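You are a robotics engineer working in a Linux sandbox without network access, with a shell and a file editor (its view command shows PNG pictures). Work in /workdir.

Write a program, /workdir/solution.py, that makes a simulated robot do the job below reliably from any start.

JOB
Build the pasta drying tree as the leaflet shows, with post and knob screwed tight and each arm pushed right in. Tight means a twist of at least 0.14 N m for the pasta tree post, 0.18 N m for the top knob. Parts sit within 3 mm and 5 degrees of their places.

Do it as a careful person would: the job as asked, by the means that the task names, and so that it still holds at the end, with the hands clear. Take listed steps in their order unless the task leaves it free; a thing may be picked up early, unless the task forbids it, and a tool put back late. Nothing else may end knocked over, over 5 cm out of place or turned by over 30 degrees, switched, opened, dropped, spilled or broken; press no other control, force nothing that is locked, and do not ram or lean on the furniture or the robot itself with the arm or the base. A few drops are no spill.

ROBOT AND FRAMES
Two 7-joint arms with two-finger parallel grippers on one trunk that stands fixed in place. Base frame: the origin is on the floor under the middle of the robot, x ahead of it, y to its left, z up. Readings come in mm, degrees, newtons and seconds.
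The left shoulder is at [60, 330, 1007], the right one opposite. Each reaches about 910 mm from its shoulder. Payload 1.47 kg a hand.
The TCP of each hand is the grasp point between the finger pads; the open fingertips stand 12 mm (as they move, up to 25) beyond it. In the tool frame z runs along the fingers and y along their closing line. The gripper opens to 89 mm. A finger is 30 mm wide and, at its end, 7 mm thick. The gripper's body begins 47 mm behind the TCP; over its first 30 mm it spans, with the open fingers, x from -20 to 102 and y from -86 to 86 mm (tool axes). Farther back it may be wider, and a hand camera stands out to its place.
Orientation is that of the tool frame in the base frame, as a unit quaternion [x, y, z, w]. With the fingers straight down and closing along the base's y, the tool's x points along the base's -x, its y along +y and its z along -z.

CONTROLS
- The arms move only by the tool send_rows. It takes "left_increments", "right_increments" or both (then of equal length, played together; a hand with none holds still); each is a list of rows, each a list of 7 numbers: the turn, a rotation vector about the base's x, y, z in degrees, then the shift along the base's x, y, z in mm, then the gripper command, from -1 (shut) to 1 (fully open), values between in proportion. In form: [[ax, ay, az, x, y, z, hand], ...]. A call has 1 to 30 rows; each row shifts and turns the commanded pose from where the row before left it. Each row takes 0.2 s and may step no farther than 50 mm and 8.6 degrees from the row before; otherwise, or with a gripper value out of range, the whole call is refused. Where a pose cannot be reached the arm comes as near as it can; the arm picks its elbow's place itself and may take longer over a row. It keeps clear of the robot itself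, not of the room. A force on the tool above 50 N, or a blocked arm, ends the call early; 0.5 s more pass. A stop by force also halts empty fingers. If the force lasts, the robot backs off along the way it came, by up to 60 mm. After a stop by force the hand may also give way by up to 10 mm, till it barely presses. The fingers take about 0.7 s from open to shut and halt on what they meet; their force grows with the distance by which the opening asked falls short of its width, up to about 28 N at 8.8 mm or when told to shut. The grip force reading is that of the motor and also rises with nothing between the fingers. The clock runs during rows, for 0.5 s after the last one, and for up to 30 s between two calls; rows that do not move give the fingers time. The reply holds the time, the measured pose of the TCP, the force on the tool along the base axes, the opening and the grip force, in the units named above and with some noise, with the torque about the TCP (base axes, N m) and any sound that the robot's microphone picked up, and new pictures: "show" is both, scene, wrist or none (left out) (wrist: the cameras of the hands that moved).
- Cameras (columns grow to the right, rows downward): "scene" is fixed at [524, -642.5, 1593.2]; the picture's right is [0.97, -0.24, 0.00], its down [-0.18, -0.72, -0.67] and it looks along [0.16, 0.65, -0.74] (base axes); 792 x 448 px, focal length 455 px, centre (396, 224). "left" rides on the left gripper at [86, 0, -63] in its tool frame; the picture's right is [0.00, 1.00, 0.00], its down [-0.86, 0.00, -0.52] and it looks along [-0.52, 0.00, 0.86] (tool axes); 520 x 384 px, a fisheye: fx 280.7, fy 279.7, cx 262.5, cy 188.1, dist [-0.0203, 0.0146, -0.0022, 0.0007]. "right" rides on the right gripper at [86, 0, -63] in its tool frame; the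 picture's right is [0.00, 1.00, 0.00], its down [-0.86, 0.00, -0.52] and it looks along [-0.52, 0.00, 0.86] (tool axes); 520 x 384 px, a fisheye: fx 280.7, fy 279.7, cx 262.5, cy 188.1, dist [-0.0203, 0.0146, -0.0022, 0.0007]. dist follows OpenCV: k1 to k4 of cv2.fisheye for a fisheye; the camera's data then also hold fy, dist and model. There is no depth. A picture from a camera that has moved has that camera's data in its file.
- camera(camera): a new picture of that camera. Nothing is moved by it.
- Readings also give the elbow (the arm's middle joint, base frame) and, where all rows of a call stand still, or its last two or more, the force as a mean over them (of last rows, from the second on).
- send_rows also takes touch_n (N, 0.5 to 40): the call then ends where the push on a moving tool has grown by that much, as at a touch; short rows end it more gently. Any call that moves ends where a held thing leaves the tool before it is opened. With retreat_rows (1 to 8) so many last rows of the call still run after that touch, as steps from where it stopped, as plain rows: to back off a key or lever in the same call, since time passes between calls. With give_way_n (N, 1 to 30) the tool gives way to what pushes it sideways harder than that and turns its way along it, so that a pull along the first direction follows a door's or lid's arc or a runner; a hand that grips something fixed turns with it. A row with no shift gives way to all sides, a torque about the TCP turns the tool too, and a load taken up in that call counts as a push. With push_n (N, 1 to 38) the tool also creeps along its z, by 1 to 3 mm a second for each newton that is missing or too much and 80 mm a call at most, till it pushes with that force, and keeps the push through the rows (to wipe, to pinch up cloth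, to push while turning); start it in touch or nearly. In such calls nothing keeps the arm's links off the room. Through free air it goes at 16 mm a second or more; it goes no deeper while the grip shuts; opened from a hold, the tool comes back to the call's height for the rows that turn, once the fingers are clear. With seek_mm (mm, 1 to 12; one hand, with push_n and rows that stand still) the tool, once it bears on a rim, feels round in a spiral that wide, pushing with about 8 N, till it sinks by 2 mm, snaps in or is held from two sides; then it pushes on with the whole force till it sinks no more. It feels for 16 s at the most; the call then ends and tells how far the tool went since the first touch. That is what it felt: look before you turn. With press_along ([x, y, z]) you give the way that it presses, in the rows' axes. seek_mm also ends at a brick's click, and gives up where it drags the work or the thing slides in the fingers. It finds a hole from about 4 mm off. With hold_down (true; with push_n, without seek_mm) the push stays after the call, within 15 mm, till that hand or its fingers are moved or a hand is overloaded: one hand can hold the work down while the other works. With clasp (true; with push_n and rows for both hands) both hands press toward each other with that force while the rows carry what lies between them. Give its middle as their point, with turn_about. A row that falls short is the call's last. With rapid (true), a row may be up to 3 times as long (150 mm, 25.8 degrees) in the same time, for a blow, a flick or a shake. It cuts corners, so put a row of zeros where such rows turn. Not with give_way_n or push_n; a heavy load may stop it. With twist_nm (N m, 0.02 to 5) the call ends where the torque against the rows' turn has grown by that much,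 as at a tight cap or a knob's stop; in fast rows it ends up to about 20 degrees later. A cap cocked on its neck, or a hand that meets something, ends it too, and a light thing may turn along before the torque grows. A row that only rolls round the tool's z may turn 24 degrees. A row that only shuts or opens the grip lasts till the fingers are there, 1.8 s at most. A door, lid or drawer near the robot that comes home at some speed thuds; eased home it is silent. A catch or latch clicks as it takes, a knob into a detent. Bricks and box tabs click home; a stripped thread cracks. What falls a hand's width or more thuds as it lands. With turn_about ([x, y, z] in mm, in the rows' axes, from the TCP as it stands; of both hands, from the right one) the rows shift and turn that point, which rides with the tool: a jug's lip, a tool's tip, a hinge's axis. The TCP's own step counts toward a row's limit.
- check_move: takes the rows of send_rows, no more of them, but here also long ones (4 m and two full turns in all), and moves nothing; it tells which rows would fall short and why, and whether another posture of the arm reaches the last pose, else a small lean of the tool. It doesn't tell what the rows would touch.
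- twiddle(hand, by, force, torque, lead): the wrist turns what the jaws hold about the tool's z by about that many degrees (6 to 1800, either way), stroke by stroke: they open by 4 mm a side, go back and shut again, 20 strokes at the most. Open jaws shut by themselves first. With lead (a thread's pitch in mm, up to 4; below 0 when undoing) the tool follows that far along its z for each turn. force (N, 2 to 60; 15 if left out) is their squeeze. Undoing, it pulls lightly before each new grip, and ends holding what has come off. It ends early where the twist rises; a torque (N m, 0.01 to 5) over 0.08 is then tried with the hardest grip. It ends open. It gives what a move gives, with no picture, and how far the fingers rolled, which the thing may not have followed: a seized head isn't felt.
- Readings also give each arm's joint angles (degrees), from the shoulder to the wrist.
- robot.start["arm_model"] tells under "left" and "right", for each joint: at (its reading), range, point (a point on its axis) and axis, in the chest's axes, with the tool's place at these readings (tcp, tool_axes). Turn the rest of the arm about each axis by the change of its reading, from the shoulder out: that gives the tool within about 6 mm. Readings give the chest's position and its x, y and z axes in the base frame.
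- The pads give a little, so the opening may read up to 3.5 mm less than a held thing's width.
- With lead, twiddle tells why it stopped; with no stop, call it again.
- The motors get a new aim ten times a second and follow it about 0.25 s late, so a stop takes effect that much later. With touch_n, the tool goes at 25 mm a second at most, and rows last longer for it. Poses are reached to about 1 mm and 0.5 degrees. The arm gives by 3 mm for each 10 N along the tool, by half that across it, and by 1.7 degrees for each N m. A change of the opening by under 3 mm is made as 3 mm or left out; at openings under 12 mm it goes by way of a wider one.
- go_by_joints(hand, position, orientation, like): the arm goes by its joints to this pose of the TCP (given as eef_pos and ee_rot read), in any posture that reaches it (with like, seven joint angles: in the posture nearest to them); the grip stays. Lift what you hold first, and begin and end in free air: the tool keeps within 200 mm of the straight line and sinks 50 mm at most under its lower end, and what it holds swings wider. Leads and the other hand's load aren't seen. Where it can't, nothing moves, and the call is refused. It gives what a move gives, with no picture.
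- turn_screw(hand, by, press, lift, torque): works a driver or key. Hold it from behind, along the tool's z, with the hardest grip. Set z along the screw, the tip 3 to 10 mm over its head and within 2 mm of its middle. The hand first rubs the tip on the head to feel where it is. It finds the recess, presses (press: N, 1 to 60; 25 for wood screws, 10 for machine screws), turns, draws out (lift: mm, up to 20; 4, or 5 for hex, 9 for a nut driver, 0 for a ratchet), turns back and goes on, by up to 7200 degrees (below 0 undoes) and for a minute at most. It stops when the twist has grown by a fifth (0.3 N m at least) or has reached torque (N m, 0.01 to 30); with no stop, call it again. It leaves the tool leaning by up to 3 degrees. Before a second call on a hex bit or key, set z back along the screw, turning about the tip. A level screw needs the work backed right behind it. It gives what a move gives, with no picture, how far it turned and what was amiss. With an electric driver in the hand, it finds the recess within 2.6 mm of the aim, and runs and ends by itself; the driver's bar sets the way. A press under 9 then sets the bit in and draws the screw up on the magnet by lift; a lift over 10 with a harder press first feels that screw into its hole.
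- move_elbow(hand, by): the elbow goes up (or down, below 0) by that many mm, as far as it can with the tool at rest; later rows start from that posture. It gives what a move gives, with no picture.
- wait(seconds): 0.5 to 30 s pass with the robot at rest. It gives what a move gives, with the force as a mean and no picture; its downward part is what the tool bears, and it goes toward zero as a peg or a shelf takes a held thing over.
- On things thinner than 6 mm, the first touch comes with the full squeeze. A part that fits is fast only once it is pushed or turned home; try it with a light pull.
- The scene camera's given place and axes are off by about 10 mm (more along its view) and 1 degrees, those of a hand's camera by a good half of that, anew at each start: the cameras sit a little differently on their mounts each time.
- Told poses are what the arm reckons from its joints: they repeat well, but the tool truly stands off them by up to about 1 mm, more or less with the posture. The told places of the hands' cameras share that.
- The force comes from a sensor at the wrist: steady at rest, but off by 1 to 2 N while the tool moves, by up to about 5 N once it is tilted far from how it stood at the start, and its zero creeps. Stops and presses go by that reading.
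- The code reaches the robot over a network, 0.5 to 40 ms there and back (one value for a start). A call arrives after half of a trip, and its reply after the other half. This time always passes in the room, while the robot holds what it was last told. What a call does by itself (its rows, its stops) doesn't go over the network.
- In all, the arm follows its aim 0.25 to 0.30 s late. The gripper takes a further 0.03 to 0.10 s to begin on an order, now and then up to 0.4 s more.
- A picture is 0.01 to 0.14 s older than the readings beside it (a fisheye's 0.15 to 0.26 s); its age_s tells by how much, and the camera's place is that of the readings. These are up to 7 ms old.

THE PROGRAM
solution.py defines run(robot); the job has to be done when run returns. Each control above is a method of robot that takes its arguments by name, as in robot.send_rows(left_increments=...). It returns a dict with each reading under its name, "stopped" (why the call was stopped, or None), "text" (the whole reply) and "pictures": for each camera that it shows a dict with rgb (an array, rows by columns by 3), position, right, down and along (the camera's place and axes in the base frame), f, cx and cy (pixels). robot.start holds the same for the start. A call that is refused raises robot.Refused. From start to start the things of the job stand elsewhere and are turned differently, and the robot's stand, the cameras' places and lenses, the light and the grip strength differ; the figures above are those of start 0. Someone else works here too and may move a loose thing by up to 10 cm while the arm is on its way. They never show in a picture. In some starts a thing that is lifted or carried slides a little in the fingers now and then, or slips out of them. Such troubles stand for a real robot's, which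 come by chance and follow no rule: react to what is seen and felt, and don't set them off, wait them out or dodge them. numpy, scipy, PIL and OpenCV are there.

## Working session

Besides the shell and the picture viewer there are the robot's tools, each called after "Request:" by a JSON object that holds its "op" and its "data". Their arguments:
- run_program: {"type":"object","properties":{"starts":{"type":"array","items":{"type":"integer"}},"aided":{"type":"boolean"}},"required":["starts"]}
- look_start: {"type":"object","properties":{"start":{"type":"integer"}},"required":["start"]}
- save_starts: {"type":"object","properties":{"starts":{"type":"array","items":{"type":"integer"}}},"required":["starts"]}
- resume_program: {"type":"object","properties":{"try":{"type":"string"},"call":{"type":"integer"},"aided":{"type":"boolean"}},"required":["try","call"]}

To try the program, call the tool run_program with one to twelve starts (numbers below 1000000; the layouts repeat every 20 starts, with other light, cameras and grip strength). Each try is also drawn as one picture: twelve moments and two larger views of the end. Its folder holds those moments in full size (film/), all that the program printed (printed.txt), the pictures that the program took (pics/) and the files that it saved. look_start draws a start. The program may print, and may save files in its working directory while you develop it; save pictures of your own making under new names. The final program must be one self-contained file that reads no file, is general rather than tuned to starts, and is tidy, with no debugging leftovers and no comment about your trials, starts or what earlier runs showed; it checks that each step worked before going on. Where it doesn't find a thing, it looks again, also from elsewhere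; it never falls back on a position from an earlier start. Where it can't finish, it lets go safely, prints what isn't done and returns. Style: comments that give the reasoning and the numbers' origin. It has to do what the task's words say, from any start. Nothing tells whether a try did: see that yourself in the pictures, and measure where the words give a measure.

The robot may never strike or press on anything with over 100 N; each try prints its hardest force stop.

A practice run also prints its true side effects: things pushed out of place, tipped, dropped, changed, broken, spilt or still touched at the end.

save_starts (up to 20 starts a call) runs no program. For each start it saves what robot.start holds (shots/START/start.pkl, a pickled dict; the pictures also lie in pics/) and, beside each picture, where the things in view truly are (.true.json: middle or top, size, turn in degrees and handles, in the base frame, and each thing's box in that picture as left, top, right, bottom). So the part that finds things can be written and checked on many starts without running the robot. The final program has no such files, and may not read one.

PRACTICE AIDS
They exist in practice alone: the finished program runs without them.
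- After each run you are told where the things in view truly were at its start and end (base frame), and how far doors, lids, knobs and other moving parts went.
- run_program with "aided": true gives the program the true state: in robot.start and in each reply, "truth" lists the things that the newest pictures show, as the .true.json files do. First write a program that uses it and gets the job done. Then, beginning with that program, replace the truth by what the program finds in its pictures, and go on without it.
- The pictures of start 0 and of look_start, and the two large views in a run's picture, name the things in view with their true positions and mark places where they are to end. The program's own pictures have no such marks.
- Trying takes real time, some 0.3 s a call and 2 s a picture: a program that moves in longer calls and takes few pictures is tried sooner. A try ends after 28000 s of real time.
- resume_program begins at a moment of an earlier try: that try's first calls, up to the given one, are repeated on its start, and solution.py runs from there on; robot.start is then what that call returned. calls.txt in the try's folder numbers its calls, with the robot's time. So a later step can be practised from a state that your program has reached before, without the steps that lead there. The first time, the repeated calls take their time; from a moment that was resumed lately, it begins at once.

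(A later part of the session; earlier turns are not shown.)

```bash
cd /workdir && cat -n src/f_job.py | sed -n 1,330p
```

```text
     1	# ---------------------------------------------------------------- grasps
     2	
     3	HOVER = 55.0        # from this far over a grasp they pass over whatever lies in the trays
     4	CAMERA = vec(86, 0, -63)
     5	
     6	
     7	def aimed_at(target, azimuth, tilt, distance):
     8	    """The tool pose whose camera has the target in the middle of its picture."""
     9	    R = lean(azimuth, tilt)
    10	    return Pose(target - R @ (distance * vec(-0.52, 0, 0.86) + CAMERA), R)
    11	
    12	
    13	def way_down(hand, tool):
    14	    """From over the trays to just above a grasp. The hand leans forward only at the end: higher
    15	    up that would put the tool in line with the forearm under an upright upper arm, where the
    16	    joints whirl."""
    17	    steep = lean(facing(tool), 22)
    18	    return [hand.within_reach(Pose(at_height(tool.p, z), steep))
    19	            for z in (1000, tool.p[2] + HOVER + 15)] + [tool.shifted(HOVER * UP)]
    20	
    21	
    22	def grasps(hand, part, pose, tilt):
    23	    """The tool poses and openings that take a resting part so that it can be fitted, best first.
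    24	    The TCP lies over the part's middle so that the fingertips keep 2 mm off the tray."""
    25	    ahead = hand.bearing(pose.p)
    26	    if part is POST:        # fingers down, so that the post stands upright in a level hand
    27	        azimuth = azimuth_of(pose.axis)
    28	        return [(Pose(pose(vec(0, 0, -30)) + 8 * UP, lean(azimuth, 0)), 48)]
    29	    if part in (LONG, SHORT):
    30	        azimuth = ahead + wrap(azimuth_of(pose.axis) - ahead, 180)
    31	        return [(Pose(pose.p + 13.5 * UP, lean(azimuth, tilt)), 24)]
    32	    if part.sides:          # across a pair of faces
    33	        period = 360 / part.sides
    34	        first = ahead + wrap(pose.yaw + 90 - ahead, period)
    35	        azimuths = first + period * vec(0, 1, -1, 2, -2)
    36	    else:
    37	        azimuths = ahead + vec(0, 20, -20, 40, -40, 60, -60, 80, -80)
    38	    rise = {SPACER: 12, KNOB: 15}.get(part, 16)
    39	    return [(Pose(pose.p + rise * UP, lean(azimuth, tilt)), part.width + spare)
    40	            for spare in (24, 12) for azimuth in sorted(azimuths, key=lambda a: abs(a - ahead))]
    41	
    42	
    43	def arm_hold(backwards):
    44	    """An arm's pose in the tool frame, with its tip ahead of the fingers or behind them."""
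    45	    tool = Pose(13.5 * UP, lean(180, 25) if backwards else lean(0, 35))
    46	    return tool.inverse() * lying([0, 0, 0], 0)
    47	
    48	
    49	def centred(hold, part):
    50	    """A part's pose in the tool frame once the fingers have drawn it to their middle."""
    51	    R = hold.R
    52	    if part.length > 100:       # along the pads, pointing forward
    53	        axis = unit(hold.axis * [1, 0, 1]) * np.sign(hold.axis[0])
    54	        R = np.column_stack([np.cross([0, -1, 0], axis), [0, -1, 0], axis])
    55	    if part.sides:
    56	        R = R @ turn(UP, wrap(azimuth_of(R[1]), 360 / part.sides))
    57	    return Pose(hold.p * [1, 0, 1], R)
    58	
    59	
    60	# ---------------------------------------------------------------- the job
    61	
    62	class Job:
    63	    def __init__(self, robot):
    64	        readings = dict(robot.start)
    65	        self.left, self.right = (Hand(robot, side, readings) for side in (LEFT, RIGHT))
    66	        self.tree = None
    67	        self.trays = {}
    68	        self.overviews = []
    69	        self.tried = None       # the part or the hole that an unfinished step was working on
    70	
    71	    # ---- getting about
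    72	
    73	    def park(self, hand):
    74	        """Out of the other hand's way, beside the shoulder."""
    75	        if norm(hand.pose.p - hand.rest.p) > 20:
    76	            with suppress(Shortfall):
    77	                if is_level(hand.pose):
    78	                    hand.move(hand.level_rest)
    79	                else:
    80	                    self.rise(hand)
    81	                    hand.move(hand.rest)
    82	        hand.take_posture(hand.rest)
    83	
    84	    def call(self, hand):
    85	        """Gets the hand ready for a step."""
    86	        self.park(self.right if hand is self.left else self.left)
    87	        self.park(hand)
    88	        return hand
    89	
    90	    def rise(self, hand, z=HIGH):
    91	        """Straight up, or towards the shoulder where the arm's reach asks for it."""
    92	        tool = hand.pose
    93	        if tool.p[2] < z - 10:
    94	            hand.move(hand.within_reach(Pose(at_height(tool.p, z), tool.R)), step=30)
    95	
    96	    def calibrate(self, hand):
    97	        for y in (120, 0, 240, -120):
    98	            hand.move(Pose([560, y * hand.sign, 1060], lean(0, 31)))
    99	            view = hand.look()
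   100	            hand.tint = table_tint(view)
   101	            view = View(view.picture, view.tool, view.gap, hand.mount, hand.tint)
   102	            for foot in guesses(view, FOOT, resting_poses(FOOT)[0], 1, ()):
   103	                if colour_share(view, FOOT, foot) < 0.6:
   104	                    continue
   105	                views = [view]
   106	                # The foot falls in another part of each picture: azimuth, tilt, distance, aim.
   107	                for azimuth, tilt, distance, aside in ((-35, 50, 300, (0, 70)), (0, 20, 260, (-40, 0)),
   108	                                                       (35, 45, 300, (0, -70)), (0, 45, 230, (20, 0))):
   109	                    azimuth += hand.bearing(foot.p)
   110	                    target = standing(foot.p, azimuth)(vec(*aside, 28))
   111	                    hand.move(aimed_at(target, azimuth, tilt, distance))
   112	                    views.append(hand.look())
   113	                mount, foot, score = calibrate(views, foot)
   114	                if score > 0.3:     # lower if the foot was moved between the pictures
   115	                    hand.mount = mount
   116	                    self.overviews.append(views[0])
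   117	                    return foot
   118	        raise Setback("the foot wasn't found")
   119	
   120	    def get_ready(self):
   121	        for hand in (self.left, self.right):
   122	            hand.take_posture(hand.rest)
   123	        for hand in (self.right, self.left):
   124	            foot = self.calibrate(self.call(hand))
   125	        self.tree = Tree(foot)
   126	        # The trays lie to the two sides of the foot.
   127	        self.trays = {hand: foot.p + vec(0, 310 * hand.sign, 0) for hand in (self.left, self.right)}
   128	
   129	    # ---- picking up
   130	
   131	    def survey(self, hand, part):
   132	        """Looks over the hand's tray, then round it, till such a part is seen. Returns their
   133	        poses, nearest to the tree first, and the other loose parts."""
   134	        kinds = (POST, LONG) if hand is self.left else (HEX, SQUARE, SPACER, KNOB, SHORT)
   135	        for dx, dy in ((0, 0), (-70, -130), (70, 110), (70, -130), (-70, 110)):
   136	            spot = self.trays[hand] + vec(dx - 96, dy * hand.sign, 0)
   137	            self.rise(hand)
   138	            hand.move(Pose(at_height(spot, 1070), lean(0, 22)))
   139	            view, built = hand.look(), self.tree.things()
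   140	            loose = [(kind, pose) for kind in kinds if self.missing(kind)
   141	                     for pose in find(view, kind, self.missing(kind), built)]
   142	            poses = [pose for kind, pose in loose if kind is part]
   143	            if poses:
   144	                return sorted(poses, key=lambda p: norm((p.p - self.tree.frame.p)[:2])), loose
   145	        raise Setback(f"no {part.name} was found")
   146	
   147	    def missing(self, part):
   148	        if part in (LONG, SHORT):
   149	            hub = HEX if part is LONG else SQUARE
   150	            return hub.sides - sum(filled is hub for filled, _ in self.tree.arms)
   151	        return int(part not in self.tree.stack)
   152	
   153	    def choose_grasp(self, hand, part, pose, tilt, neighbours, spoilt):
   154	        """The first grasp in reach that keeps the hand clear of everything else."""
   155	        points = surface(neighbours + self.tree.things())
   156	        for tool, opening in grasps(hand, part, pose, tilt):
   157	            path = [tool.shifted(UP * z) for z in (0, 20, HOVER)]
   158	            if (all(hand.reaches(p) and clearance(p, opening, points) > 2 for p in path)
   159	                    and not any(norm(tool.p - s.p) < 5 and norm(turn_between(s.R, tool.R)) < 5
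   160	                                for s in spoilt)):
   161	                return tool, opening
   162	        return None
   163	
   164	    def pick(self, hand, part, tilt):
   165	        spoilt = []
   166	        for _ in range(8):
   167	            poses, loose = self.survey(hand, part)
   168	            for pose in poses:
   169	                neighbours = [thing for thing in loose if thing[1] is not pose]
   170	                if self.choose_grasp(hand, part, pose, tilt, neighbours, spoilt):
   171	                    taken = self.take(hand, part, pose, tilt, neighbours, spoilt)
   172	                    hand.move(*way_down(hand, hand.pose.shifted(-HOVER * UP))[::-1], step=25)
   173	                    if taken:
   174	                        return
   175	                    break
   176	        raise Setback(f"the {part.name} couldn't be picked up")
   177	
   178	    def take(self, hand, part, pose, tilt, neighbours, spoilt):
   179	        """Someone may move the part meanwhile, so it is looked at again from just above and
   180	        from between the fingers. Tells whether it is in the hand."""
   181	        tool, hand.opening = self.choose_grasp(hand, part, pose, tilt, neighbours, spoilt)
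   182	        hand.move(*way_down(hand, tool))
   183	        pose, score = refit(hand.look(), part, pose)
   184	        grasp = score and self.choose_grasp(hand, part, pose, tilt, neighbours, spoilt)
   185	        if not grasp:
   186	            return False
   187	        tool, hand.opening = grasp
   188	        hand.move(tool.shifted(HOVER * UP), exact=True)
   189	        if hand.feel(-HOVER * UP, 4):
   190	            spoilt.append(tool)
   191	        else:
   192	            hand.move(tool, exact=True)
   193	            seen, score = refit(hand.look(), part, pose)
   194	            if score and norm(seen.p - pose.p) < 3:
   195	                hold = centred(hand.pose.inverse() * seen, part)
   196	                if hand.shut_on(part.width):
   197	                    hand.part, hand.hold, hand.origin = part, hold, hand.pose
   198	                    hand.shift(HOVER * UP, step=12)
   199	                    return True
   200	                hand.open(grasp[1])
   201	        hand.shift(HOVER * UP)
   202	        return False
   203	
   204	    def put_back(self, hand):
   205	        """Sets what the hand holds down where it was taken."""
   206	        origin, width = hand.origin, hand.part.width
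   207	        self.park(hand)
   208	        hand.move(*way_down(hand, origin), step=30, exact=True)
   209	        hand.feel(-(HOVER + 3) * UP, 4)
   210	        hand.open(width + 14)
   211	        hand.shift(HOVER * UP)
   212	
   213	    def check_hold(self, hand, view):
   214	        """A part may slide between the pads or turn about their closing line. One picture tells
   215	        that only roughly, so the hold is changed only for one that fits it much better."""
   216	        tool, part = view.tool, hand.part
   217	        freedom = shifts(2, tool.R[:, 0], tool.R[:, 2])
   218	        if part not in (KNOB, SPACER):      # these show a tilt too poorly
   219	            freedom += turns(2, tool.R[:, 1])
   220	        pose, score = fit([view], part, tool * hand.hold, freedom, 11)
   221	        if score > max(0.6, agreement(view, part, tool * hand.hold) + 0.4):
   222	            hand.hold = tool.inverse() * pose
   223	
   224	    def sight_tree(self, hand, spin=False):
   225	        """Looks at the tree, and at what the hand holds, from where the hand is."""
   226	        view = hand.look()
   227	        if hand.part:
   228	            self.check_hold(hand, view)
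   229	        if not self.tree.locate(view, hand.load, spin):
   230	            raise TreeLost("the tree isn't where it was")
   231	        return view
   232	
   233	    def find_tree(self):
   234	        """Looks for the tree afresh from above, in case it has been moved."""
   235	        hand, tree = self.call(self.right), self.tree
   236	        for y in (0, 120, -120):
   237	            hand.move(Pose([560, y, HIGH + 30], lean(0, 31)))
   238	            view = hand.look()
   239	            for foot in guesses(view, FOOT, resting_poses(FOOT)[0], 1, ()):
   240	                yaws = tree.frame.yaw + vec(0, 10, -10, 20, -20, 30, -30)
   241	                if tree.locate(view, spin=True, starts=[standing(foot.p, yaw) for yaw in yaws]):
   242	                    return
   243	        raise TreeLost("the tree wasn't found again")
   244	
   245	    # ---- the stack
   246	
   247	    def over_tree(self, hand, z, azimuth, back=0.0):
   248	        """The tool pose that holds its part upright on the tree's axis, or `back` short of it."""
   249	        tool = standing(self.tree.point(z)) * hand.hold.inverse()
   250	        return tool.swung(self.tree.frame.p, azimuth - facing(tool)).shifted(-back * heading(azimuth))
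   251	
   252	    def lower(self, hand, z):
   253	        """Lowers the part till it rests, which has to be at about that height. Where it catches
   254	        on an edge, ever wider circles find the way; the foot would slide under a harder search."""
   255	        def left():
   256	            return hand.load[0][1].p[2] - z
   257	
   258	        catches, level = 0, np.inf
   259	        for _ in range(15):
   260	            if left() < 10 or not hand.feel((7 - left()) * UP, 4):
   261	                hand.feel(-(left() + 4) * UP, 3, step=1.5)
   262	            catches, level = catches + 1 if level - left() < 2 else 1, left()
   263	            if level < 2.5 or catches > 3:
   264	                break
   265	            hand.stir(catches + 0.5, 2)
   266	        if abs(left()) > 2.5:
   267	            raise Setback(f"the {hand.part.name} didn't go on")
   268	
   269	    def inspect(self, hand, part, above=0.0):
   270	        """Looks at a part of the stack from the side, then from two other sides if need be.
   271	        Tells whether it is there, standing about that much over its final height."""
   272	        tree = self.tree
   273	        if is_level(hand.pose):
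   274	            self.park(hand)
   275	        for aside in (0, 25, -25):
   276	            azimuth = hand.bearing(tree.frame.p) + aside
   277	            self.rise(hand)
   278	            hand.move(aimed_at(tree.point(max(TREE_Z[part], 970)) - 110 * heading(azimuth),
   279	                               azimuth, 40, 200))
   280	            view = self.sight_tree(hand, spin=True)
   281	            pose, score = tree.measure(view, part, SLIDE + RISE + (SPIN if part.sides else []))
   282	            if score > 0.5 and abs(pose.p[2] - TREE_Z[part] - above) < 3.5:
   283	                if part is SQUARE:
   284	                    tree.add(part, pose.yaw)
   285	                return True
   286	        return False
   287	
   288	    def confirm(self, hand, part, above=0.0):
   289	        """Takes the part into the tree's model, provided that it is seen there."""
   290	        self.tree.add(part, above=above)
   291	        seen = False
   292	        try:
   293	            seen = self.inspect(hand, part, above)
   294	        finally:
   295	            if not seen:
   296	                del self.tree.stack[part]
   297	        return seen
   298	
   299	    def set_post(self):
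   300	        hand = self.call(self.left)
   301	        if self.tried is POST and self.confirm(hand, POST, above=5):
   302	            return
   303	        self.pick(hand, POST, 0)
   304	        azimuth = hand.bearing(self.tree.frame.p)
   305	        hand.take_posture(hand.level_rest)
   306	        stand_off = Pose(self.over_tree(hand, 960, azimuth, back=70).p, lean(azimuth, 70))
   307	        hand.move(stand_off, step=25)
   308	        self.sight_tree(hand)
   309	        self.tried = POST
   310	        hand.move(self.over_tree(hand, 945, azimuth), self.over_tree(hand, 927, azimuth),
   311	                  step=20, exact=True)
   312	        self.lower(hand, TREE_Z[POST] + 5)
   313	        hand.open(60)
   314	        hand.move(stand_off, step=20)
   315	        if not self.confirm(hand, POST, above=5):
   316	            raise Setback("the post isn't seen on the foot")
   317	
   318	    def bring_near(self):
   319	        """Stands the foot and the post where each hand reaches all round them."""
   320	        tree = self.tree
   321	        spot = free_spot(self.overviews, tree.frame.p, vec(640, 40, TABLE_Z), 115)
   322	        if spot is None or norm(spot - tree.frame.p) < 15:
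   323	            return
   324	        hand = self.call(min(self.left, self.right, key=lambda h: norm(h.shoulder - tree.frame.p)))
   325	        azimuth = hand.bearing(tree.frame.p)
   326	
   327	        def at(z):
   328	            return Pose(tree.point(z), lean(azimuth, 35))
   329	
   330	        hand.opening = 45
```

```bash
cd /workdir && cat -n src/f_job.py | sed -n 330,620p
```

```text
   330	        hand.opening = 45
   331	        hand.move(at(HIGH).shifted(-60 * heading(azimuth)), at(1040).shifted(-60 * heading(azimuth)))
   332	        self.sight_tree(hand)
   333	        hand.move(at(1040), at(1000), step=20, exact=True)
   334	        if not hand.shut_on(16):        # the post's thin part
   335	            raise Setback("the fingers missed the post")
   336	        hand.shift(12 * UP, step=4)
   337	        hand.shift(spot - tree.frame.p, step=8)
   338	        tree.frame = Pose(spot, tree.frame.R)
   339	        hand.move(at(999), step=2, exact=True)
   340	        hand.open(45)
   341	        if not self.inspect(hand, POST):
   342	            raise Setback("the post isn't seen at its new place")
   343	
   344	    def thread(self, part):
   345	        """Puts a hub, the spacer or the knob on the post. Each hub gets a hole that points
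   346	        straight away from the robot: then none lies right behind the post for either shoulder."""
   347	        hand, tree = self.call(self.right), self.tree
   348	        above = 6 if part is KNOB else 0
   349	        if self.tried is part and self.confirm(hand, part, above):
   350	            return
   351	        # The six-sided hub goes far down the post, which must pass the palm.
   352	        self.pick(hand, part, {HEX: 56, SPACER: 40}.get(part, 35))
   353	        z = TREE_Z[POST] + 130 - part.low + 10      # the post's stud ends 130 over its middle
   354	        azimuth = hand.bearing(tree.frame.p)
   355	        if part.sides:
   356	            yaw = (self.over_tree(hand, z, azimuth) * hand.hold).yaw
   357	            wanted = wrap(tree.pose_of(HEX).yaw, 30) if part is SQUARE else 0
   358	            azimuth += wrap(wanted - yaw, 360 / part.sides)
   359	        stand_off = Pose(self.over_tree(hand, z + 10, azimuth, back=70).p, lean(azimuth, 35))
   360	        self.rise(hand, stand_off.p[2] + 10)
   361	        hand.move(stand_off, step=30)
   362	        self.sight_tree(hand)
   363	        self.tried = part
   364	        hand.move(self.over_tree(hand, z, azimuth), step=20, exact=True)
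   365	        self.lower(hand, TREE_Z[part] + above)
   366	        hand.open(part.width + 20)
   367	        if not self.confirm(hand, part, above):
   368	            raise Setback(f"the {part.name} isn't seen on the post")
   369	
   370	    def stroke(self, hand, width, degrees, step, twist):
   371	        """Grips, turns clockwise and lets go. Returns after how many degrees the twist had grown
   372	        by that much, or None. The arm keeps to the axis only within 2 mm, which nearly tips the
   373	        tree; pressing down by 3 mm, about 4 N, keeps the foot flat and in its place."""
   374	        if not hand.shut_on(width):
   375	            raise Setback("the fingers missed what they were to turn")
   376	        start = facing(hand.pose)
   377	        hand.send([vec(0, 0, 0, 0, 0, -3)])
   378	        # The sensor's zero shifts by up to 0.07 N m in 40 degrees, so each piece starts afresh.
   379	        pieces = int(np.ceil(degrees / 40))
   380	        stopped = any(hand.swing(self.tree.frame.p, -degrees / pieces, step, twist_nm=twist)
   381	                      for _ in range(pieces))
   382	        turned = wrap(start - facing(hand.pose))
   383	        hand.send([vec(0, 0, 0, 0, 0, 3)])
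   384	        hand.open(width + 14)
   385	        return turned if stopped else None
   386	
   387	    def screw(self, part, turns_needed, twist):
   388	        """Turns the post or the knob clockwise, stroke by stroke, till it takes that twist.
   389	        The post is taken by its thick part, since the fingers would slip on the thin one."""
   390	        tree = self.tree
   391	        z, tilt, play, half = (885, 75, 5, 36) if part is POST else (TREE_Z[KNOB] + 15, 35, 6, 60)
   392	
   393	        def at(azimuth, height):
   394	            return Pose(tree.point(height), lean(azimuth, tilt))
   395	
   396	        def span(hand):
   397	            ahead = hand.bearing(tree.frame.p)
   398	            return [ahead + a for a in range(-half, half + 1, 4) if hand.reaches(at(ahead + a, z + play))]
   399	
   400	        hands = (self.left, self.right) if part is POST else (self.right, self.left)
   401	        hand = self.call(max(hands, key=lambda h: len(span(h))))
   402	        start, sweep = span(hand)[-1], np.ptp(span(hand))
   403	        middle = start - sweep / 2
   404	        stand_off = at(middle, z + 40).shifted(-70 * heading(middle))
   405	        hand.opening = part.width + 24
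   406	        if part is POST:
   407	            hand.take_posture(hand.level_rest)
   408	        hand.move(stand_off)
   409	        self.sight_tree(hand)
   410	        hand.move(at(middle, z + 40), at(middle, z + play), step=20)
   411	        for count in range(int(360 * (turns_needed + 3) / sweep)):
   412	            above = max(0.0, 1 - count * sweep / 360 / turns_needed) * play
   413	            tree.add(part, above=above)
   414	            hand.move(at(start, z + above), exact=True)
   415	            stiff = self.stroke(hand, part.width, sweep, 8.0, 0.13) is not None
   416	            if stiff or count % 3 == 0:
   417	                hand.move(at(middle, z + above))
   418	                hand.raise_elbow()
   419	                self.sight_tree(hand)
   420	            # It is tight once a slow stroke meets the whole twist almost without turning.
   421	            for _ in range(3 * stiff):
   422	                hand.move(at(middle, z + above), exact=True)
   423	                turned = self.stroke(hand, part.width, 30, 1.0, twist)
   424	                if turned is None:
   425	                    break
   426	                if turned < 8:
   427	                    tree.add(part)
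   428	                    hand.move(stand_off, step=20)
   429	                    if self.inspect(hand, part):
   430	                        return
   431	                    raise Setback(f"the {part.name} is stiff, but isn't seen to be right down")
   432	        raise Setback(f"the {part.name} didn't get tight")
   433	
   434	    # ---- the arms
   435	    # They are a sliding fit and creep out at each jolt, so the tree stays put from here on.
   436	
   437	    def aside(self, hand, hub, hole):
   438	        """Where the hole lies as seen from the shoulder: 0 is right behind the post."""
   439	        return wrap(self.tree.hole_azimuth(hub, hole) + 180 - hand.bearing(self.tree.frame.p))
   440	
   441	    def plan_arm(self, hand, hub, hole):
   442	        """A near hole is reached from above, with the arm's tip ahead of the fingers. For the
   443	        others the hand rolls about the arm to pass beside the tree, and for the far ones the tip
   444	        is the end behind the fingers. Returns whether the arm is held so, and the roll."""
   445	        aside = self.aside(hand, hub, hole)
   446	        points = surface([thing for thing in self.tree.things()
   447	                          if norm(thing[1].p - self.tree.arm_pose(hub, hole).p) > 1])
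   448	        # From the arm's model: these rolls keep the elbow bent and the joints off their stops.
   449	        best = np.interp(abs(aside), (35, 57, 85, 125, 140), (72, 48, 24, 18, 0))
   450	        for roll in best + vec(0, 8, -8, 16):
   451	            plan = abs(aside) < 75, np.sign(aside) * roll
   452	            if (hand.reaches(self.beside(hub, hole, plan, 50, 0))
   453	                    and clearance(self.beside(hub, hole, plan, SEAT, 0), 30, points) > 8):
   454	                return plan
   455	        raise Setback(f"a hole of the {hub.name} can't be reached")
   456	
   457	    def beside(self, hub, hole, plan, tip, away):
   458	        """The tool pose for an arm with its tip there, drawn that far away from the arm's line."""
   459	        backwards, roll = plan
   460	        pose = self.tree.arm_pose(hub, hole, tip, roll)
   461	        return pose.shifted(-away * pose.R[:, 0]) * arm_hold(backwards).inverse()
   462	
   463	    def come_down(self, hand, goal):
   464	        """Goes over the tree's top to a place beside it."""
   465	        self.rise(hand)
   466	        above = Pose(at_height(goal.p, max(goal.p[2], HIGH + 30)), goal.R)
   467	        hand.move(hand.within_reach(above), goal, step=30)
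   468	
   469	    def tip(self, hand, hub, hole):
   470	        """How far the tip of the held arm is from the tree's axis."""
   471	        way = heading(self.tree.hole_azimuth(hub, hole))
   472	        return (self.tree.pose_of(hub).p - hand.load[0][1].p) @ way - hand.part.length / 2
   473	
   474	    def push(self, hand, hub, hole):
   475	        """Pushes the held arm on till it stops; the tree tips at 4 N. Tells whether it is
   476	        well inside the hub."""
   477	        way = heading(self.tree.hole_azimuth(hub, hole))
   478	        for _ in range(3):
   479	            touched = hand.feel(way * (self.tip(hand, hub, hole) - SEAT + 6), 3, step=1.5)
   480	            tip = self.tip(hand, hub, hole)
   481	            if not SEAT + 2 < tip < hub.width / 2 - 4:      # else it is in the hole and rubs
   482	                break
   483	        return touched and tip < hub.width / 2 - 8
   484	
   485	    def enter(self, hand, hub, hole, roll):
   486	        """Feels the held arm into the hole. It slides in freely from within about 1 mm, and from
   487	        a little more above, since it can dip between the pads."""
   488	        tree, clear = self.tree, hub.width / 2 + 4
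   489	        way = heading(tree.hole_azimuth(hub, hole))
   490	        side = np.cross(UP, way)
   491	        for aside, above in ((0, 1.2), (0, 2.6), (0, 0), (1.3, 1.5), (-1.3, 1.5), (0, 4), (0, -1.4),
   492	                             (1.3, 3.5), (-1.3, 3.5), (1.3, 0), (-1.3, 0), (2.5, 1.5), (-2.5, 1.5)):
   493	            start = tree.arm_pose(hub, hole, clear, roll).shifted(aside * side + above * UP)
   494	            hand.move(start * hand.hold.inverse(), step=10, exact=True)
   495	            if self.push(hand, hub, hole):
   496	                return
   497	            hand.shift(-way * (clear - self.tip(hand, hub, hole)), step=5)
   498	        hand.shift(-way * 15)
   499	        raise Setback(f"a {hand.part.name} didn't go in")
   500	
   501	    def sight_arm(self, hand, hub, hole):
   502	        """Returns how far the arm's tip is from the axis, or None if there is no arm."""
   503	        tree, part = self.tree, ARM_OF[hub]
   504	        view = self.sight_tree(hand, spin=True)
   505	        expected = tree.arm_pose(hub, hole).shifted(-3 * UP)
   506	        others = [(other, pose) for other, pose in tree.things() if norm(pose.p - expected.p) > 5]
   507	        freedom = shifts(5, expected.axis) + shifts(1, expected.R[:, 1], UP) + turns(1, UP, expected.R[:, 1])
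   508	        pose, score = max((fit([view], part, expected.shifted(-out * expected.axis), freedom, 7, others)
   509	                           for out in (0, 7, 14)), key=lambda f: f[1])
   510	        if score < 0.55 or colour_share(view, part, pose, others) < 0.5:
   511	            return None
   512	        return (tree.pose_of(hub).p - pose.p) @ expected.axis - part.length / 2
   513	
   514	    def regrip(self, hand, hub, hole, plan, tip):
   515	        """Takes hold of an arm that is in the hub, and pushes it on."""
   516	        part = ARM_OF[hub]
   517	        away, tool = (self.beside(hub, hole, plan, tip, away).shifted(-2 * UP) for away in (40, 0))
   518	        hand.opening = 30
   519	        hand.move(away, exact=True)
   520	        if hand.feel(tool.p - away.p, 3) or not hand.shut_on(part.width):
   521	            raise Setback(f"the fingers missed the {part.name}")
   522	        hand.part, hand.hold, hand.origin = part, arm_hold(plan[0]), None
   523	        self.push(hand, hub, hole)
   524	
   525	    def add_arm(self, hand, hub):
   526	        """The farthest free hole comes first, so that no arm is in the hand's way."""
   527	        tree, part = self.tree, ARM_OF[hub]
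   528	        self.call(hand)
   529	        hole, tip = self.tried, None
   530	        if hole is None:
   531	            hole = min(tree.free_holes(hub), key=lambda h: abs(self.aside(hand, hub, h)))
   532	        backwards, roll = plan = self.plan_arm(hand, hub, hole)
   533	
   534	        def lookout(holding):
   535	            """From here the camera sees the hub past the fingers, and the arm's outer end."""
   536	            tip = 40 if not backwards else -part.length / 2 - 25 if holding else 40 - part.length / 2
   537	            return self.beside(hub, hole, plan, tip, 130)
   538	
   539	        if self.tried is not None:
   540	            hand.opening = 60
   541	            self.come_down(hand, lookout(False))
   542	            tip = self.sight_arm(hand, hub, hole)
   543	        if tip is None:
   544	            tree.arms.discard((hub, hole))
   545	            self.pick(hand, part, 25 if backwards else 35)
   546	            if backwards:
   547	                hand.hold = hand.hold * Pose([0, 0, 0], turn([1, 0, 0], 180))
   548	            self.come_down(hand, lookout(True))
   549	            self.sight_tree(hand, spin=True)
   550	            self.tried = hole
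   551	            hand.move(self.beside(hub, hole, plan, 50, 35), self.beside(hub, hole, plan, 42, 0), step=25)
   552	            self.enter(hand, hub, hole, roll)
   553	            hand.origin = None
   554	        else:
   555	            self.regrip(hand, hub, hole, plan, tip)
   556	        tree.arms.add((hub, hole))
   557	        hand.open(30)
   558	        hand.move(self.beside(hub, hole, plan, SEAT + 1, 40), step=15)
   559	        hand.opening = 60
   560	        hand.move(lookout(False), step=30)
   561	        limit = SEAT + (2.5 if tip is None else 4)
   562	        tip = self.sight_arm(hand, hub, hole)
   563	        if tip is None or tip > limit:
   564	            raise Setback(f"a {part.name} isn't seen to be right in")
   565	
   566	    # ---- the whole
   567	
   568	    def back_off(self):
   569	        """Leaves both hands empty and parked: loose parts go back, the tree is let go."""
   570	        for hand in (self.left, self.right):
   571	            for _ in range(3):
   572	                with suppress(Setback):
   573	                    if hand.part and hand.origin:
   574	                        self.put_back(hand)
   575	                    if not hand.opening:
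   576	                        hand.open(min(hand.gap + 20, WIDE))
   577	                    self.park(hand)
   578	                    break
   579	
   580	    def attempt(self, step, *details):
   581	        self.tried, lost = None, False
   582	        for tries_left in range(6)[::-1]:
   583	            try:
   584	                if lost:
   585	                    self.find_tree()
   586	                return step(*details)
   587	            except Setback as trouble:
   588	                lost = isinstance(trouble, TreeLost)
   589	                self.back_off()
   590	                if not tries_left:
   591	                    raise
   592	
   593	    def steps(self):
   594	        """The leaflet's steps. The twists lie 0.06 N m over the job's, for the sensor's error."""
   595	        yield "finding the foot", self.get_ready
   596	        yield "the post on the foot", self.set_post
   597	        yield "the post tight", self.screw, POST, 4, 0.2
   598	        yield "the tree in reach", self.bring_near
   599	        for part in (HEX, SPACER, SQUARE, KNOB):
   600	            yield f"the {part.name} on the post", self.thread, part
   601	        yield "the knob tight", self.screw, KNOB, 6, 0.25
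   602	        for hand, hub in ((self.left, HEX), (self.right, SQUARE)):
   603	            for number in range(hub.sides):
   604	                yield f"{ARM_OF[hub].name} {number + 1}", self.add_arm, hand, hub
   605	
   606	
   607	def run(robot):
   608	    job = Job(robot)
   609	    steps = list(job.steps())
   610	    try:
   611	        while steps:
   612	            job.attempt(*steps[0][1:])
   613	            steps.pop(0)
   614	    except Setback as trouble:
   615	        print(f"Gave up: {trouble}. Not done:", ", ".join(step[0] for step in steps))
   616	    job.back_off()
```

```bash
cd /workdir && cat src/c_view.py
```

```text
# ---------------------------------------------------------------- pictures

class View:
    """One picture of a hand camera, with the tool's pose and the fingers' gap at the time."""

    def __init__(self, picture, tool, gap, mount, tint):
        axes = np.column_stack([picture[key] for key in ("right", "down", "along")])
        self.told = Pose(picture["position"], Rotation.from_matrix(axes).as_matrix())
        self.focal = vec(picture["f"], picture["fy"])
        self.centre = vec(picture["cx"], picture["cy"])
        self.dist = np.array(picture["dist"])
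        self.picture, self.rgb, self.tool, self.gap = picture, picture["rgb"], tool, gap
        self.remount(mount)

        r, g, b = cv2.split(cv2.GaussianBlur(self.rgb.astype(np.float32), (0, 0), 0.7))
        # Colour counts more than brightness in an edge, so shadows' borders are weak.
        self.tones = cv2.merge([r - b, r - g, 0.2 * (r + g + b)])
        # Log ratios don't change with the light's strength. Warmth: trays -0.2, fingers 0.1,
        # woods over 0.4. Redness over that of the table (`tint`): dark wood 0.24, knob over 0.5.
        red, yellow = np.log((r + 8) / (g + 8)), np.log((g + 8) / (b + 8))
        self.warmth = red + yellow
        self.warm = np.clip((self.warmth - 0.15) / 0.2, 0, 1)
        self.redness = red - 0.65 * yellow
        dark = np.clip((self.redness - tint - 0.08) / 0.1, 0, 1)
        bright = np.clip((self.redness - tint - 0.36) / 0.14, 0, 1)
        self.colours = {"pale": self.warm * (1 - dark), "dark": self.warm * (dark - bright),
                        "red": bright}

        # What the fingers, the lens's rim and the palm (at the bottom) hide. Before the mount
        # is known the fingers may stand 25 pixels off.
        mask = self.cover([tool(box(*b) * [1, side, 1]) for b in gripper_boxes(gap)
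                           for side in (1, -1)], 3 if mount.any() else 25)
        rows, columns = np.indices(mask.shape)
        mask[np.hypot(columns - self.centre[0], rows - self.centre[1]) > 285] = 1
        mask[:3] = mask[-22:] = mask[:, :3] = mask[:, -3:] = 1
        self.blind = np.float32(mask)

    def remount(self, mount):
        """`mount` corrects the camera's told place: shift (mm) and turn (degrees), own axes."""
        self.eye = self.told * Pose(mount[:3], turn(mount[3:], 1))

    def project(self, points):
        q = (points - self.eye.p) @ self.eye.R
        r = np.hypot(q[..., 0], q[..., 1]) + 1e-9
        angle = np.arctan2(r, q[..., 2])
        scale = angle * (1 + np.polyval([*self.dist[::-1], 0], angle ** 2)) / r
        return q[..., :2] * scale[..., None] * self.focal + self.centre

    @staticmethod
    def sample(image, pixels, outside=0.0):
        grid = np.float32(pixels).reshape(-1, pixels.shape[-2], 2)
        values = cv2.remap(image, grid, None, cv2.INTER_LINEAR, borderValue=outside)
        return values.reshape(pixels.shape[:-1] + image.shape[2:])

    def sees(self, points, others=()):
        """Which points are in the picture and behind neither the hand nor `others`."""
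        seen = self.sample(self.blind, self.project(points), 1.0) < 0.1
        for part, pose in others:
            back = pose.inverse()
            seen &= ~part.hides(back(self.eye.p), back(points), 1.0)
        return seen

    def spread(self, line, step):
        """Points about `step` pixels apart along a polyline, with its direction there."""
        lengths = np.linalg.norm(np.diff(self.project(line), axis=0), axis=1) + 1e-9
        ends = np.cumsum(lengths)
        at = np.arange(min(step, ends[-1]) / 2, ends[-1], step)
        i = np.searchsorted(ends, at)
        side = line[i + 1] - line[i]
        return line[i + 1] - side * ((ends[i] - at) / lengths[i])[:, None], unit(side)

    def silhouette(self, corners, step):
        """The outline of a convex solid: the hull of its corners as seen from the camera."""
        rays = unit(corners - self.eye.p)
        ahead = unit(rays.mean(0))
        across = unit(np.cross(self.eye.R[:, 1], ahead))
        flat = rays @ np.column_stack([across, np.cross(ahead, across)])
        flat *= 1000 / np.maximum(rays @ ahead, 0.02)[:, None]
        hull = cv2.convexHull(np.float32(flat), returnPoints=False)[:, 0]
        return self.spread(corners[np.append(hull, hull[0])], step)

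    def cover(self, solids, margin=0):
        """The mask of the pixels that these solids fill."""
        mask = np.zeros(self.rgb.shape[:2], np.uint8)
        for corners in solids:
            outline = self.project(self.silhouette(corners, 3)[0])
            cv2.fillPoly(mask, [np.int32(np.round(outline))], 1)
        return cv2.dilate(mask, np.ones((2 * margin + 1,) * 2, np.uint8))

    def contour(self, part, pose, others=(), step=2.0):
        """Points of the part's outline and marks that can be seen, with their directions."""
        pieces = [self.silhouette(pose(solid), step) for solid in part.solids]
        for line, normals in part.marks:
            line = pose(line)
            if np.all(normals @ pose.R.T @ unit(self.eye.p - line.mean(0)) > 0.25):
                pieces.append(self.spread(line, step))
        points, ways = (np.vstack(arrays) for arrays in zip(*pieces))
        seen = self.sees(points, others)
        if len(part.solids) > 1:
            back = pose.inverse()
            seen &= ~part.hides(back(self.eye.p), back(points), -0.3)
        return points[seen], ways[seen]

    def edges(self, points, ways, reach):
        """The strongest edge near each point, across its line: pixel, normal and strength."""
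        pixels = self.project(points)
        normals = unit(self.project(points + 0.1 * ways) - pixels + 1e-12)[:, ::-1] * [1, -1]
        steps = np.arange(-reach - 1.5, reach + 1.6, 0.5)
        profile = self.sample(self.tones, pixels[:, None] + steps[:, None] * normals[:, None])
        slope = np.linalg.norm(profile[:, 3:] - profile[:, :-3], axis=2)
        steps = steps[:-3] + 0.75
        peaks = slope[:, 1:-1] * (slope[:, 1:-1] >= slope[:, :-2]) * (slope[:, 1:-1] > slope[:, 2:])
        k = np.argmax(peaks / (1 + (steps[1:-1] / reach) ** 2), axis=1)
        n = np.arange(len(points))
        a, b, c = slope[n, k], slope[n, k + 1], slope[n, k + 2]
        offset = steps[k + 1] + 0.25 * np.clip((a - c) / np.minimum(a - 2 * b + c, -1e-6), -1, 1)
        return pixels + offset[:, None] * normals, normals, peaks[n, k]


# ---------------------------------------------------------------- fitting shapes to edges

def shifts(size, *ways):
    return [np.r_[size * np.asarray(way, float), 0, 0, 0] for way in ways]


def turns(size, *axes):
    return [np.r_[0, 0, 0, size * np.asarray(axis, float)] for axis in axes]


# Twists (shift, turn) that a fit may use; their size is about what the start may be off by.
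SLIDE, RISE, SPIN = shifts(5, [1, 0, 0], [0, 1, 0]), shifts(3, UP), turns(5, UP)
WEAK_EDGE = 6.0     # the grain of the picture makes slopes of up to about 5


def robust_step(residuals, count, strength, reach):
    """One linearised least-squares step that discounts weak edges and far ones."""
    r = residuals(np.zeros(count))
    J = np.column_stack([(residuals(e * 0.01) - r) / 0.01 for e in np.eye(count)])
    x = np.zeros(count)
    for _ in range(10):
        w = np.clip(strength / 20, 0, 1) / (1 + ((r + J @ x) / (0.45 * reach)) ** 2) ** 2
        x = -np.linalg.solve(J.T @ (J * w[:, None]) + 0.5 * np.eye(count), J.T @ (w * r))
    return x


def narrowing(reach):
    return [r for r in (16, 11, 7, 5, 3) if r <= reach] + [2, 2]


def agreement(view, part, pose, others=()):
    """The share of the visible contour that has an edge. The part's two ends and two flanks
    count alike, else any long strip would pass for an arm."""
    points, ways = view.contour(part, pose, others)
    if len(points) < 20:
        return 0.0
    pixels, normals, strength = view.edges(points, ways, 2)
    at = view.project(points)
    good = (np.linalg.norm(pixels - at, axis=1) < 1.0) & (strength > WEAK_EDGE)
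    if abs(pose.axis[2]) > 0.7:
        return float(good.mean())
    local = pose.inverse()(points)
    flank = np.abs(ways @ pose.axis) > 0.7
    side = np.where(flank, (points - pose.p) @ np.cross(pose.axis, view.eye.p - pose.p), local[:, 2])
    groups = [good[(flank == f) & ((side > 0) == s)] for f in (0, 1) for s in (0, 1)]
    shares = [g.mean() for g in groups if len(g) >= 3]
    return float(0.7 * np.mean(shares) + 0.3 * min(shares))


def fit(views, part, pose, freedom, reach=7, others=()):
    """Moves the part by the `freedom` twists till its contour lies on the pictures' edges.
    Returns the pose and its agreement with the last picture."""
    freedom = np.array(freedom)
    for r in narrowing(reach):
        matches = []
        for view in views:
            points, ways = view.contour(part, pose, others)
            if len(points) < 20:
                return pose, 0.0
            matches.append((view, pose.inverse()(points), *view.edges(points, ways, r)))

        def residuals(x):
            moved = pose.nudged(x @ freedom)
            return np.concatenate([np.sum((view.project(moved(local)) - pixels) * normals, 1)
                                   for view, local, pixels, normals, _ in matches])

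        strength = np.concatenate([m[-1] for m in matches])
        pose = pose.nudged(robust_step(residuals, len(freedom), strength, r) @ freedom)
    return pose, agreement(views[-1], part, pose, others)


def colour_share(view, part, pose, others=()):
    """How much of the part's place has the part's colour; 0 if little of it is in view."""
    solids = [pose(solid) for solid in part.solids]
    outline = np.vstack([view.silhouette(solid, 3)[0] for solid in solids])
    covered = view.cover([p(s) for other, p in others for s in other.solids])
    place = (view.cover(solids) > covered) & (view.blind < 0.5)
    if view.sees(outline, others).mean() < 0.3 or not place.any():
        return 0.0
    return float(view.colours[part.colour][place].mean())


def calibrate(views, foot):
    """The camera's mount from pictures of the foot taken with open fingers. The fingers tie
    the camera to the tool, the foot seen from several sides settles how it is turned.
    Returns the mount, the foot's pose and the worst agreement of a picture."""
    first = views[0]
    # The fingers are dark and stay put: the pictures' brightest pixels show them alone.
    fingers = View(dict(first.picture, rgb=np.max([v.rgb for v in views], axis=0)),
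                   first.tool, first.gap, np.zeros(6), 0)
    y = first.gap / 2
    pads = [box((-14.75, 14.75), (s * (y + 0.45), s * (y + 8.1)), (-40, 11)) for s in (1, -1)]
    sizes = vec(6, 6, 6, 0.6, 0.6, 0.6, 8, 8)
    state = np.zeros(8)

    def apply(x):
        for view in views + [fingers]:
            view.remount(x[:6])
        return vec(x[6], x[7], 0)

    for round_, reach in enumerate((16, 11, 7, 3, 7, 5, 3, 2, 2)):
        shift = apply(state)
        matches = []
        for view in views:
            points, ways = view.contour(FOOT, foot.shifted(shift))
            keep = points[:, 2] > (TABLE_Z + 5 if reach < 5 else 0)     # the base lies in shadow
            if keep.any():
                matches.append((view, points[keep] - shift, 1,
                                *view.edges(points[keep], ways[keep], reach)))
        for pad in pads if round_ > 3 else ():
            points, ways = fingers.silhouette(fingers.tool(pad), 1.0)
            local = fingers.tool.inverse()(points)
            # Only near its tip is the pad free of the knuckle; its corners are rounded.
            keep = ((local[:, 2] > np.where(local[:, 0] > 0, 2, -25))
                    & (np.linalg.norm(local[:, None] - pad, axis=2).min(1) > 1.5))
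            matches.append((fingers, points[keep], 0,
                            *fingers.edges(points[keep], ways[keep], reach)))

        def residuals(x):
            moved = apply(state + x * sizes)
            return np.concatenate([np.sum((view.project(points + k * moved) - pixels) * normals, 1)
                                   for view, points, k, pixels, normals, _ in matches])

        state += sizes * robust_step(residuals, 8, np.concatenate([m[-1] for m in matches]), reach)
    foot = foot.shifted(apply(state))
    return state[:6], foot, min(agreement(view, FOOT, foot) for view in views)


# ---------------------------------------------------------------- finding loose parts

def resting_poses(part):
    """The ways a part may rest, each as poses at the origin, one for each yaw to try."""
    def upright(step, period):
        return [standing([0, 0, TRAY_Z - part.low], a) for a in np.arange(0, period, step)]

    def on_side(step, period, z):
        return [lying([0, 0, z], a) for a in np.arange(0, period, step)]

    if part is FOOT:
        return [[standing([0, 0, TABLE_Z])]]
    if part is POST:            # the racks hold its axis 22 above the tray, an arm's 17
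        return [on_side(3, 360, TRAY_Z + 22)]
    if part in (LONG, SHORT):
        return [on_side(3, 180, TRAY_Z + 17)]
    if part.sides:
        return [upright(10, 360 / part.sides)]
    return [upright(1, 1), on_side(20, 180 if part is SPACER else 360, TRAY_Z + part.width / 2)]


def footprint_kernel(part, pose, cell):
    """Weights that give the colour within the part's footprint less that in a band round it."""
    half = int(np.abs(pose(np.vstack(part.solids))[:, :2]).max() / cell) + 5
    fine = np.zeros((4 * (2 * half + 1),) * 2, np.uint8)
    for solid in part.solids:
        corners = np.int32(np.round((pose(solid)[:, :2] / cell + half) * 4 + 1.5))
        cv2.fillConvexPoly(fine, cv2.convexHull(corners), 1)
    away = cv2.distanceTransform(1 - fine, cv2.DIST_L2, 3) * cell / 4
    inside, band = (cv2.resize(np.float32(m), None, fx=0.25, fy=0.25, interpolation=cv2.INTER_AREA)
                    for m in (fine, (away > 2) & (away < 8)))
    return inside / inside.sum() - band / band.sum()


def guesses(view, part, poses, count, others, cell=2.0):
    """The `count` places where the picture, seen from above, best shows the part's footprint."""
    xs, ys = np.arange(440, 1000, cell), view.eye.p[1] + np.arange(-420, 420, cell)
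    level = poses[0](vec(0, 0, part.high if part.colour == "dark" else 0))[2]
    pixels = view.project(np.stack([*np.meshgrid(xs, ys), np.full((len(ys), len(xs)), level)], -1))
    hidden = np.maximum(view.blind, view.cover([p(s) for o, p in others for s in o.solids]))
    plan = view.sample((view.colours[part.colour] - 0.3) * (1 - hidden), pixels)
    best, which = np.full(plan.shape, -1, np.float32), np.zeros(plan.shape, int)
    for i, pose in enumerate(poses):
        score = cv2.filter2D(plan, -1, footprint_kernel(part, pose, cell))
        which[score > best] = i
        best = np.maximum(best, score)
    found = []
    while len(found) < count and best.max() > 0.25:
        row, column = np.unravel_index(np.argmax(best), best.shape)
        pose = poses[which[row, column]].shifted(vec(xs[column], ys[row], 0))
        found.append(pose)
        for solid in part.solids:
            corners = cv2.convexHull(np.int32((pose(solid)[:, :2] - [xs[0], ys[0]]) / cell))
            cv2.fillConvexPoly(best, corners, -1)
            cv2.polylines(best, [corners], True, -1, 5)
    return found


def between_ends(view, part, pose):
    """Slides a long part along its axis to where most of it has its colour."""
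    line = pose(np.outer(np.arange(part.low - 30, part.high + 30), UP))
    colour = view.sample((view.colours[part.colour] - 0.5) * (1 - view.blind), view.project(line))
    sums = np.convolve(colour, np.ones(int(part.length)), "valid")
    offsets = np.arange(len(sums)) - 30
    return pose.shifted(pose.axis * offsets[np.argmax(sums - 0.02 * np.abs(offsets))])


def refit(view, part, pose, others=()):
    """Fits a resting part near `pose`. Returns the pose and a score, 0 if it isn't there."""
    freedom = SLIDE + (SPIN if part.sides or pose.axis[2] < 0.9 else [])
    pose, score = fit([view], part, pose, freedom, 7, others)
    if part.length > 100 and score < 0.9:
        again = fit([view], part, between_ends(view, part, pose), freedom, 5, others)
        pose, score = max((pose, score), again, key=lambda f: f[1])
    return pose, score if score > 0.62 and colour_share(view, part, pose, others) > 0.5 else 0.0


def find(view, part, count=1, others=()):
    """Up to `count` such parts in the picture, the clearest first."""
    fits = [refit(view, part, guess, others) for poses in resting_poses(part)
            for guess in guesses(view, part, poses, count + 2, others)]
    found = []
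    for pose, score in sorted(fits, key=lambda f: -f[1]):
        if score and all(norm(pose.p - other.p) > 0.8 * part.width for other in found):
            found.append(pose)
    return found[:count]


def table_tint(view):
    """The redness of the table, which is most of what is warm in an overview."""
    return float(np.median(view.redness[(view.warm > 0.9) & (view.blind < 0.5)]))


def free_spot(views, foot, wish, radius, cell=4.0):
    """The place nearest to `wish` with bare table for that radius round it, or None."""
    xs, ys = np.arange(400, 900, cell), np.arange(-300, 300, cell)
    plan = np.stack([*np.meshgrid(xs, ys), np.full((len(ys), len(xs)), TABLE_Z)], -1)
    under_foot = np.linalg.norm(plan - foot, axis=2) < 100
    seen, wooden = under_foot.copy(), np.ones(plan.shape[:2], bool)
    for view in views:
        pixels = view.project(plan)
        shown = view.sample(view.blind, pixels, 1.0) < 0.1
        warmth = cv2.medianBlur(view.sample(view.warmth, pixels), 5)
        wooden &= ~shown | under_foot | (warmth > np.percentile(warmth[shown], 75) - 0.4)
        seen |= shown
    # The floor may be wooden too, so the table counts only as far as the trays reach.
    front = max(xs[(wooden.mean(0) > 0.9) & (xs < foot[0])], default=0) - 15
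    free = np.pad(np.uint8(seen & wooden & (xs > front)), 1)
    spots = plan[cv2.distanceTransform(free, cv2.DIST_L2, 5)[1:-1, 1:-1] > radius / cell]
    return min(spots, key=lambda p: norm(p - wish), default=None)
```

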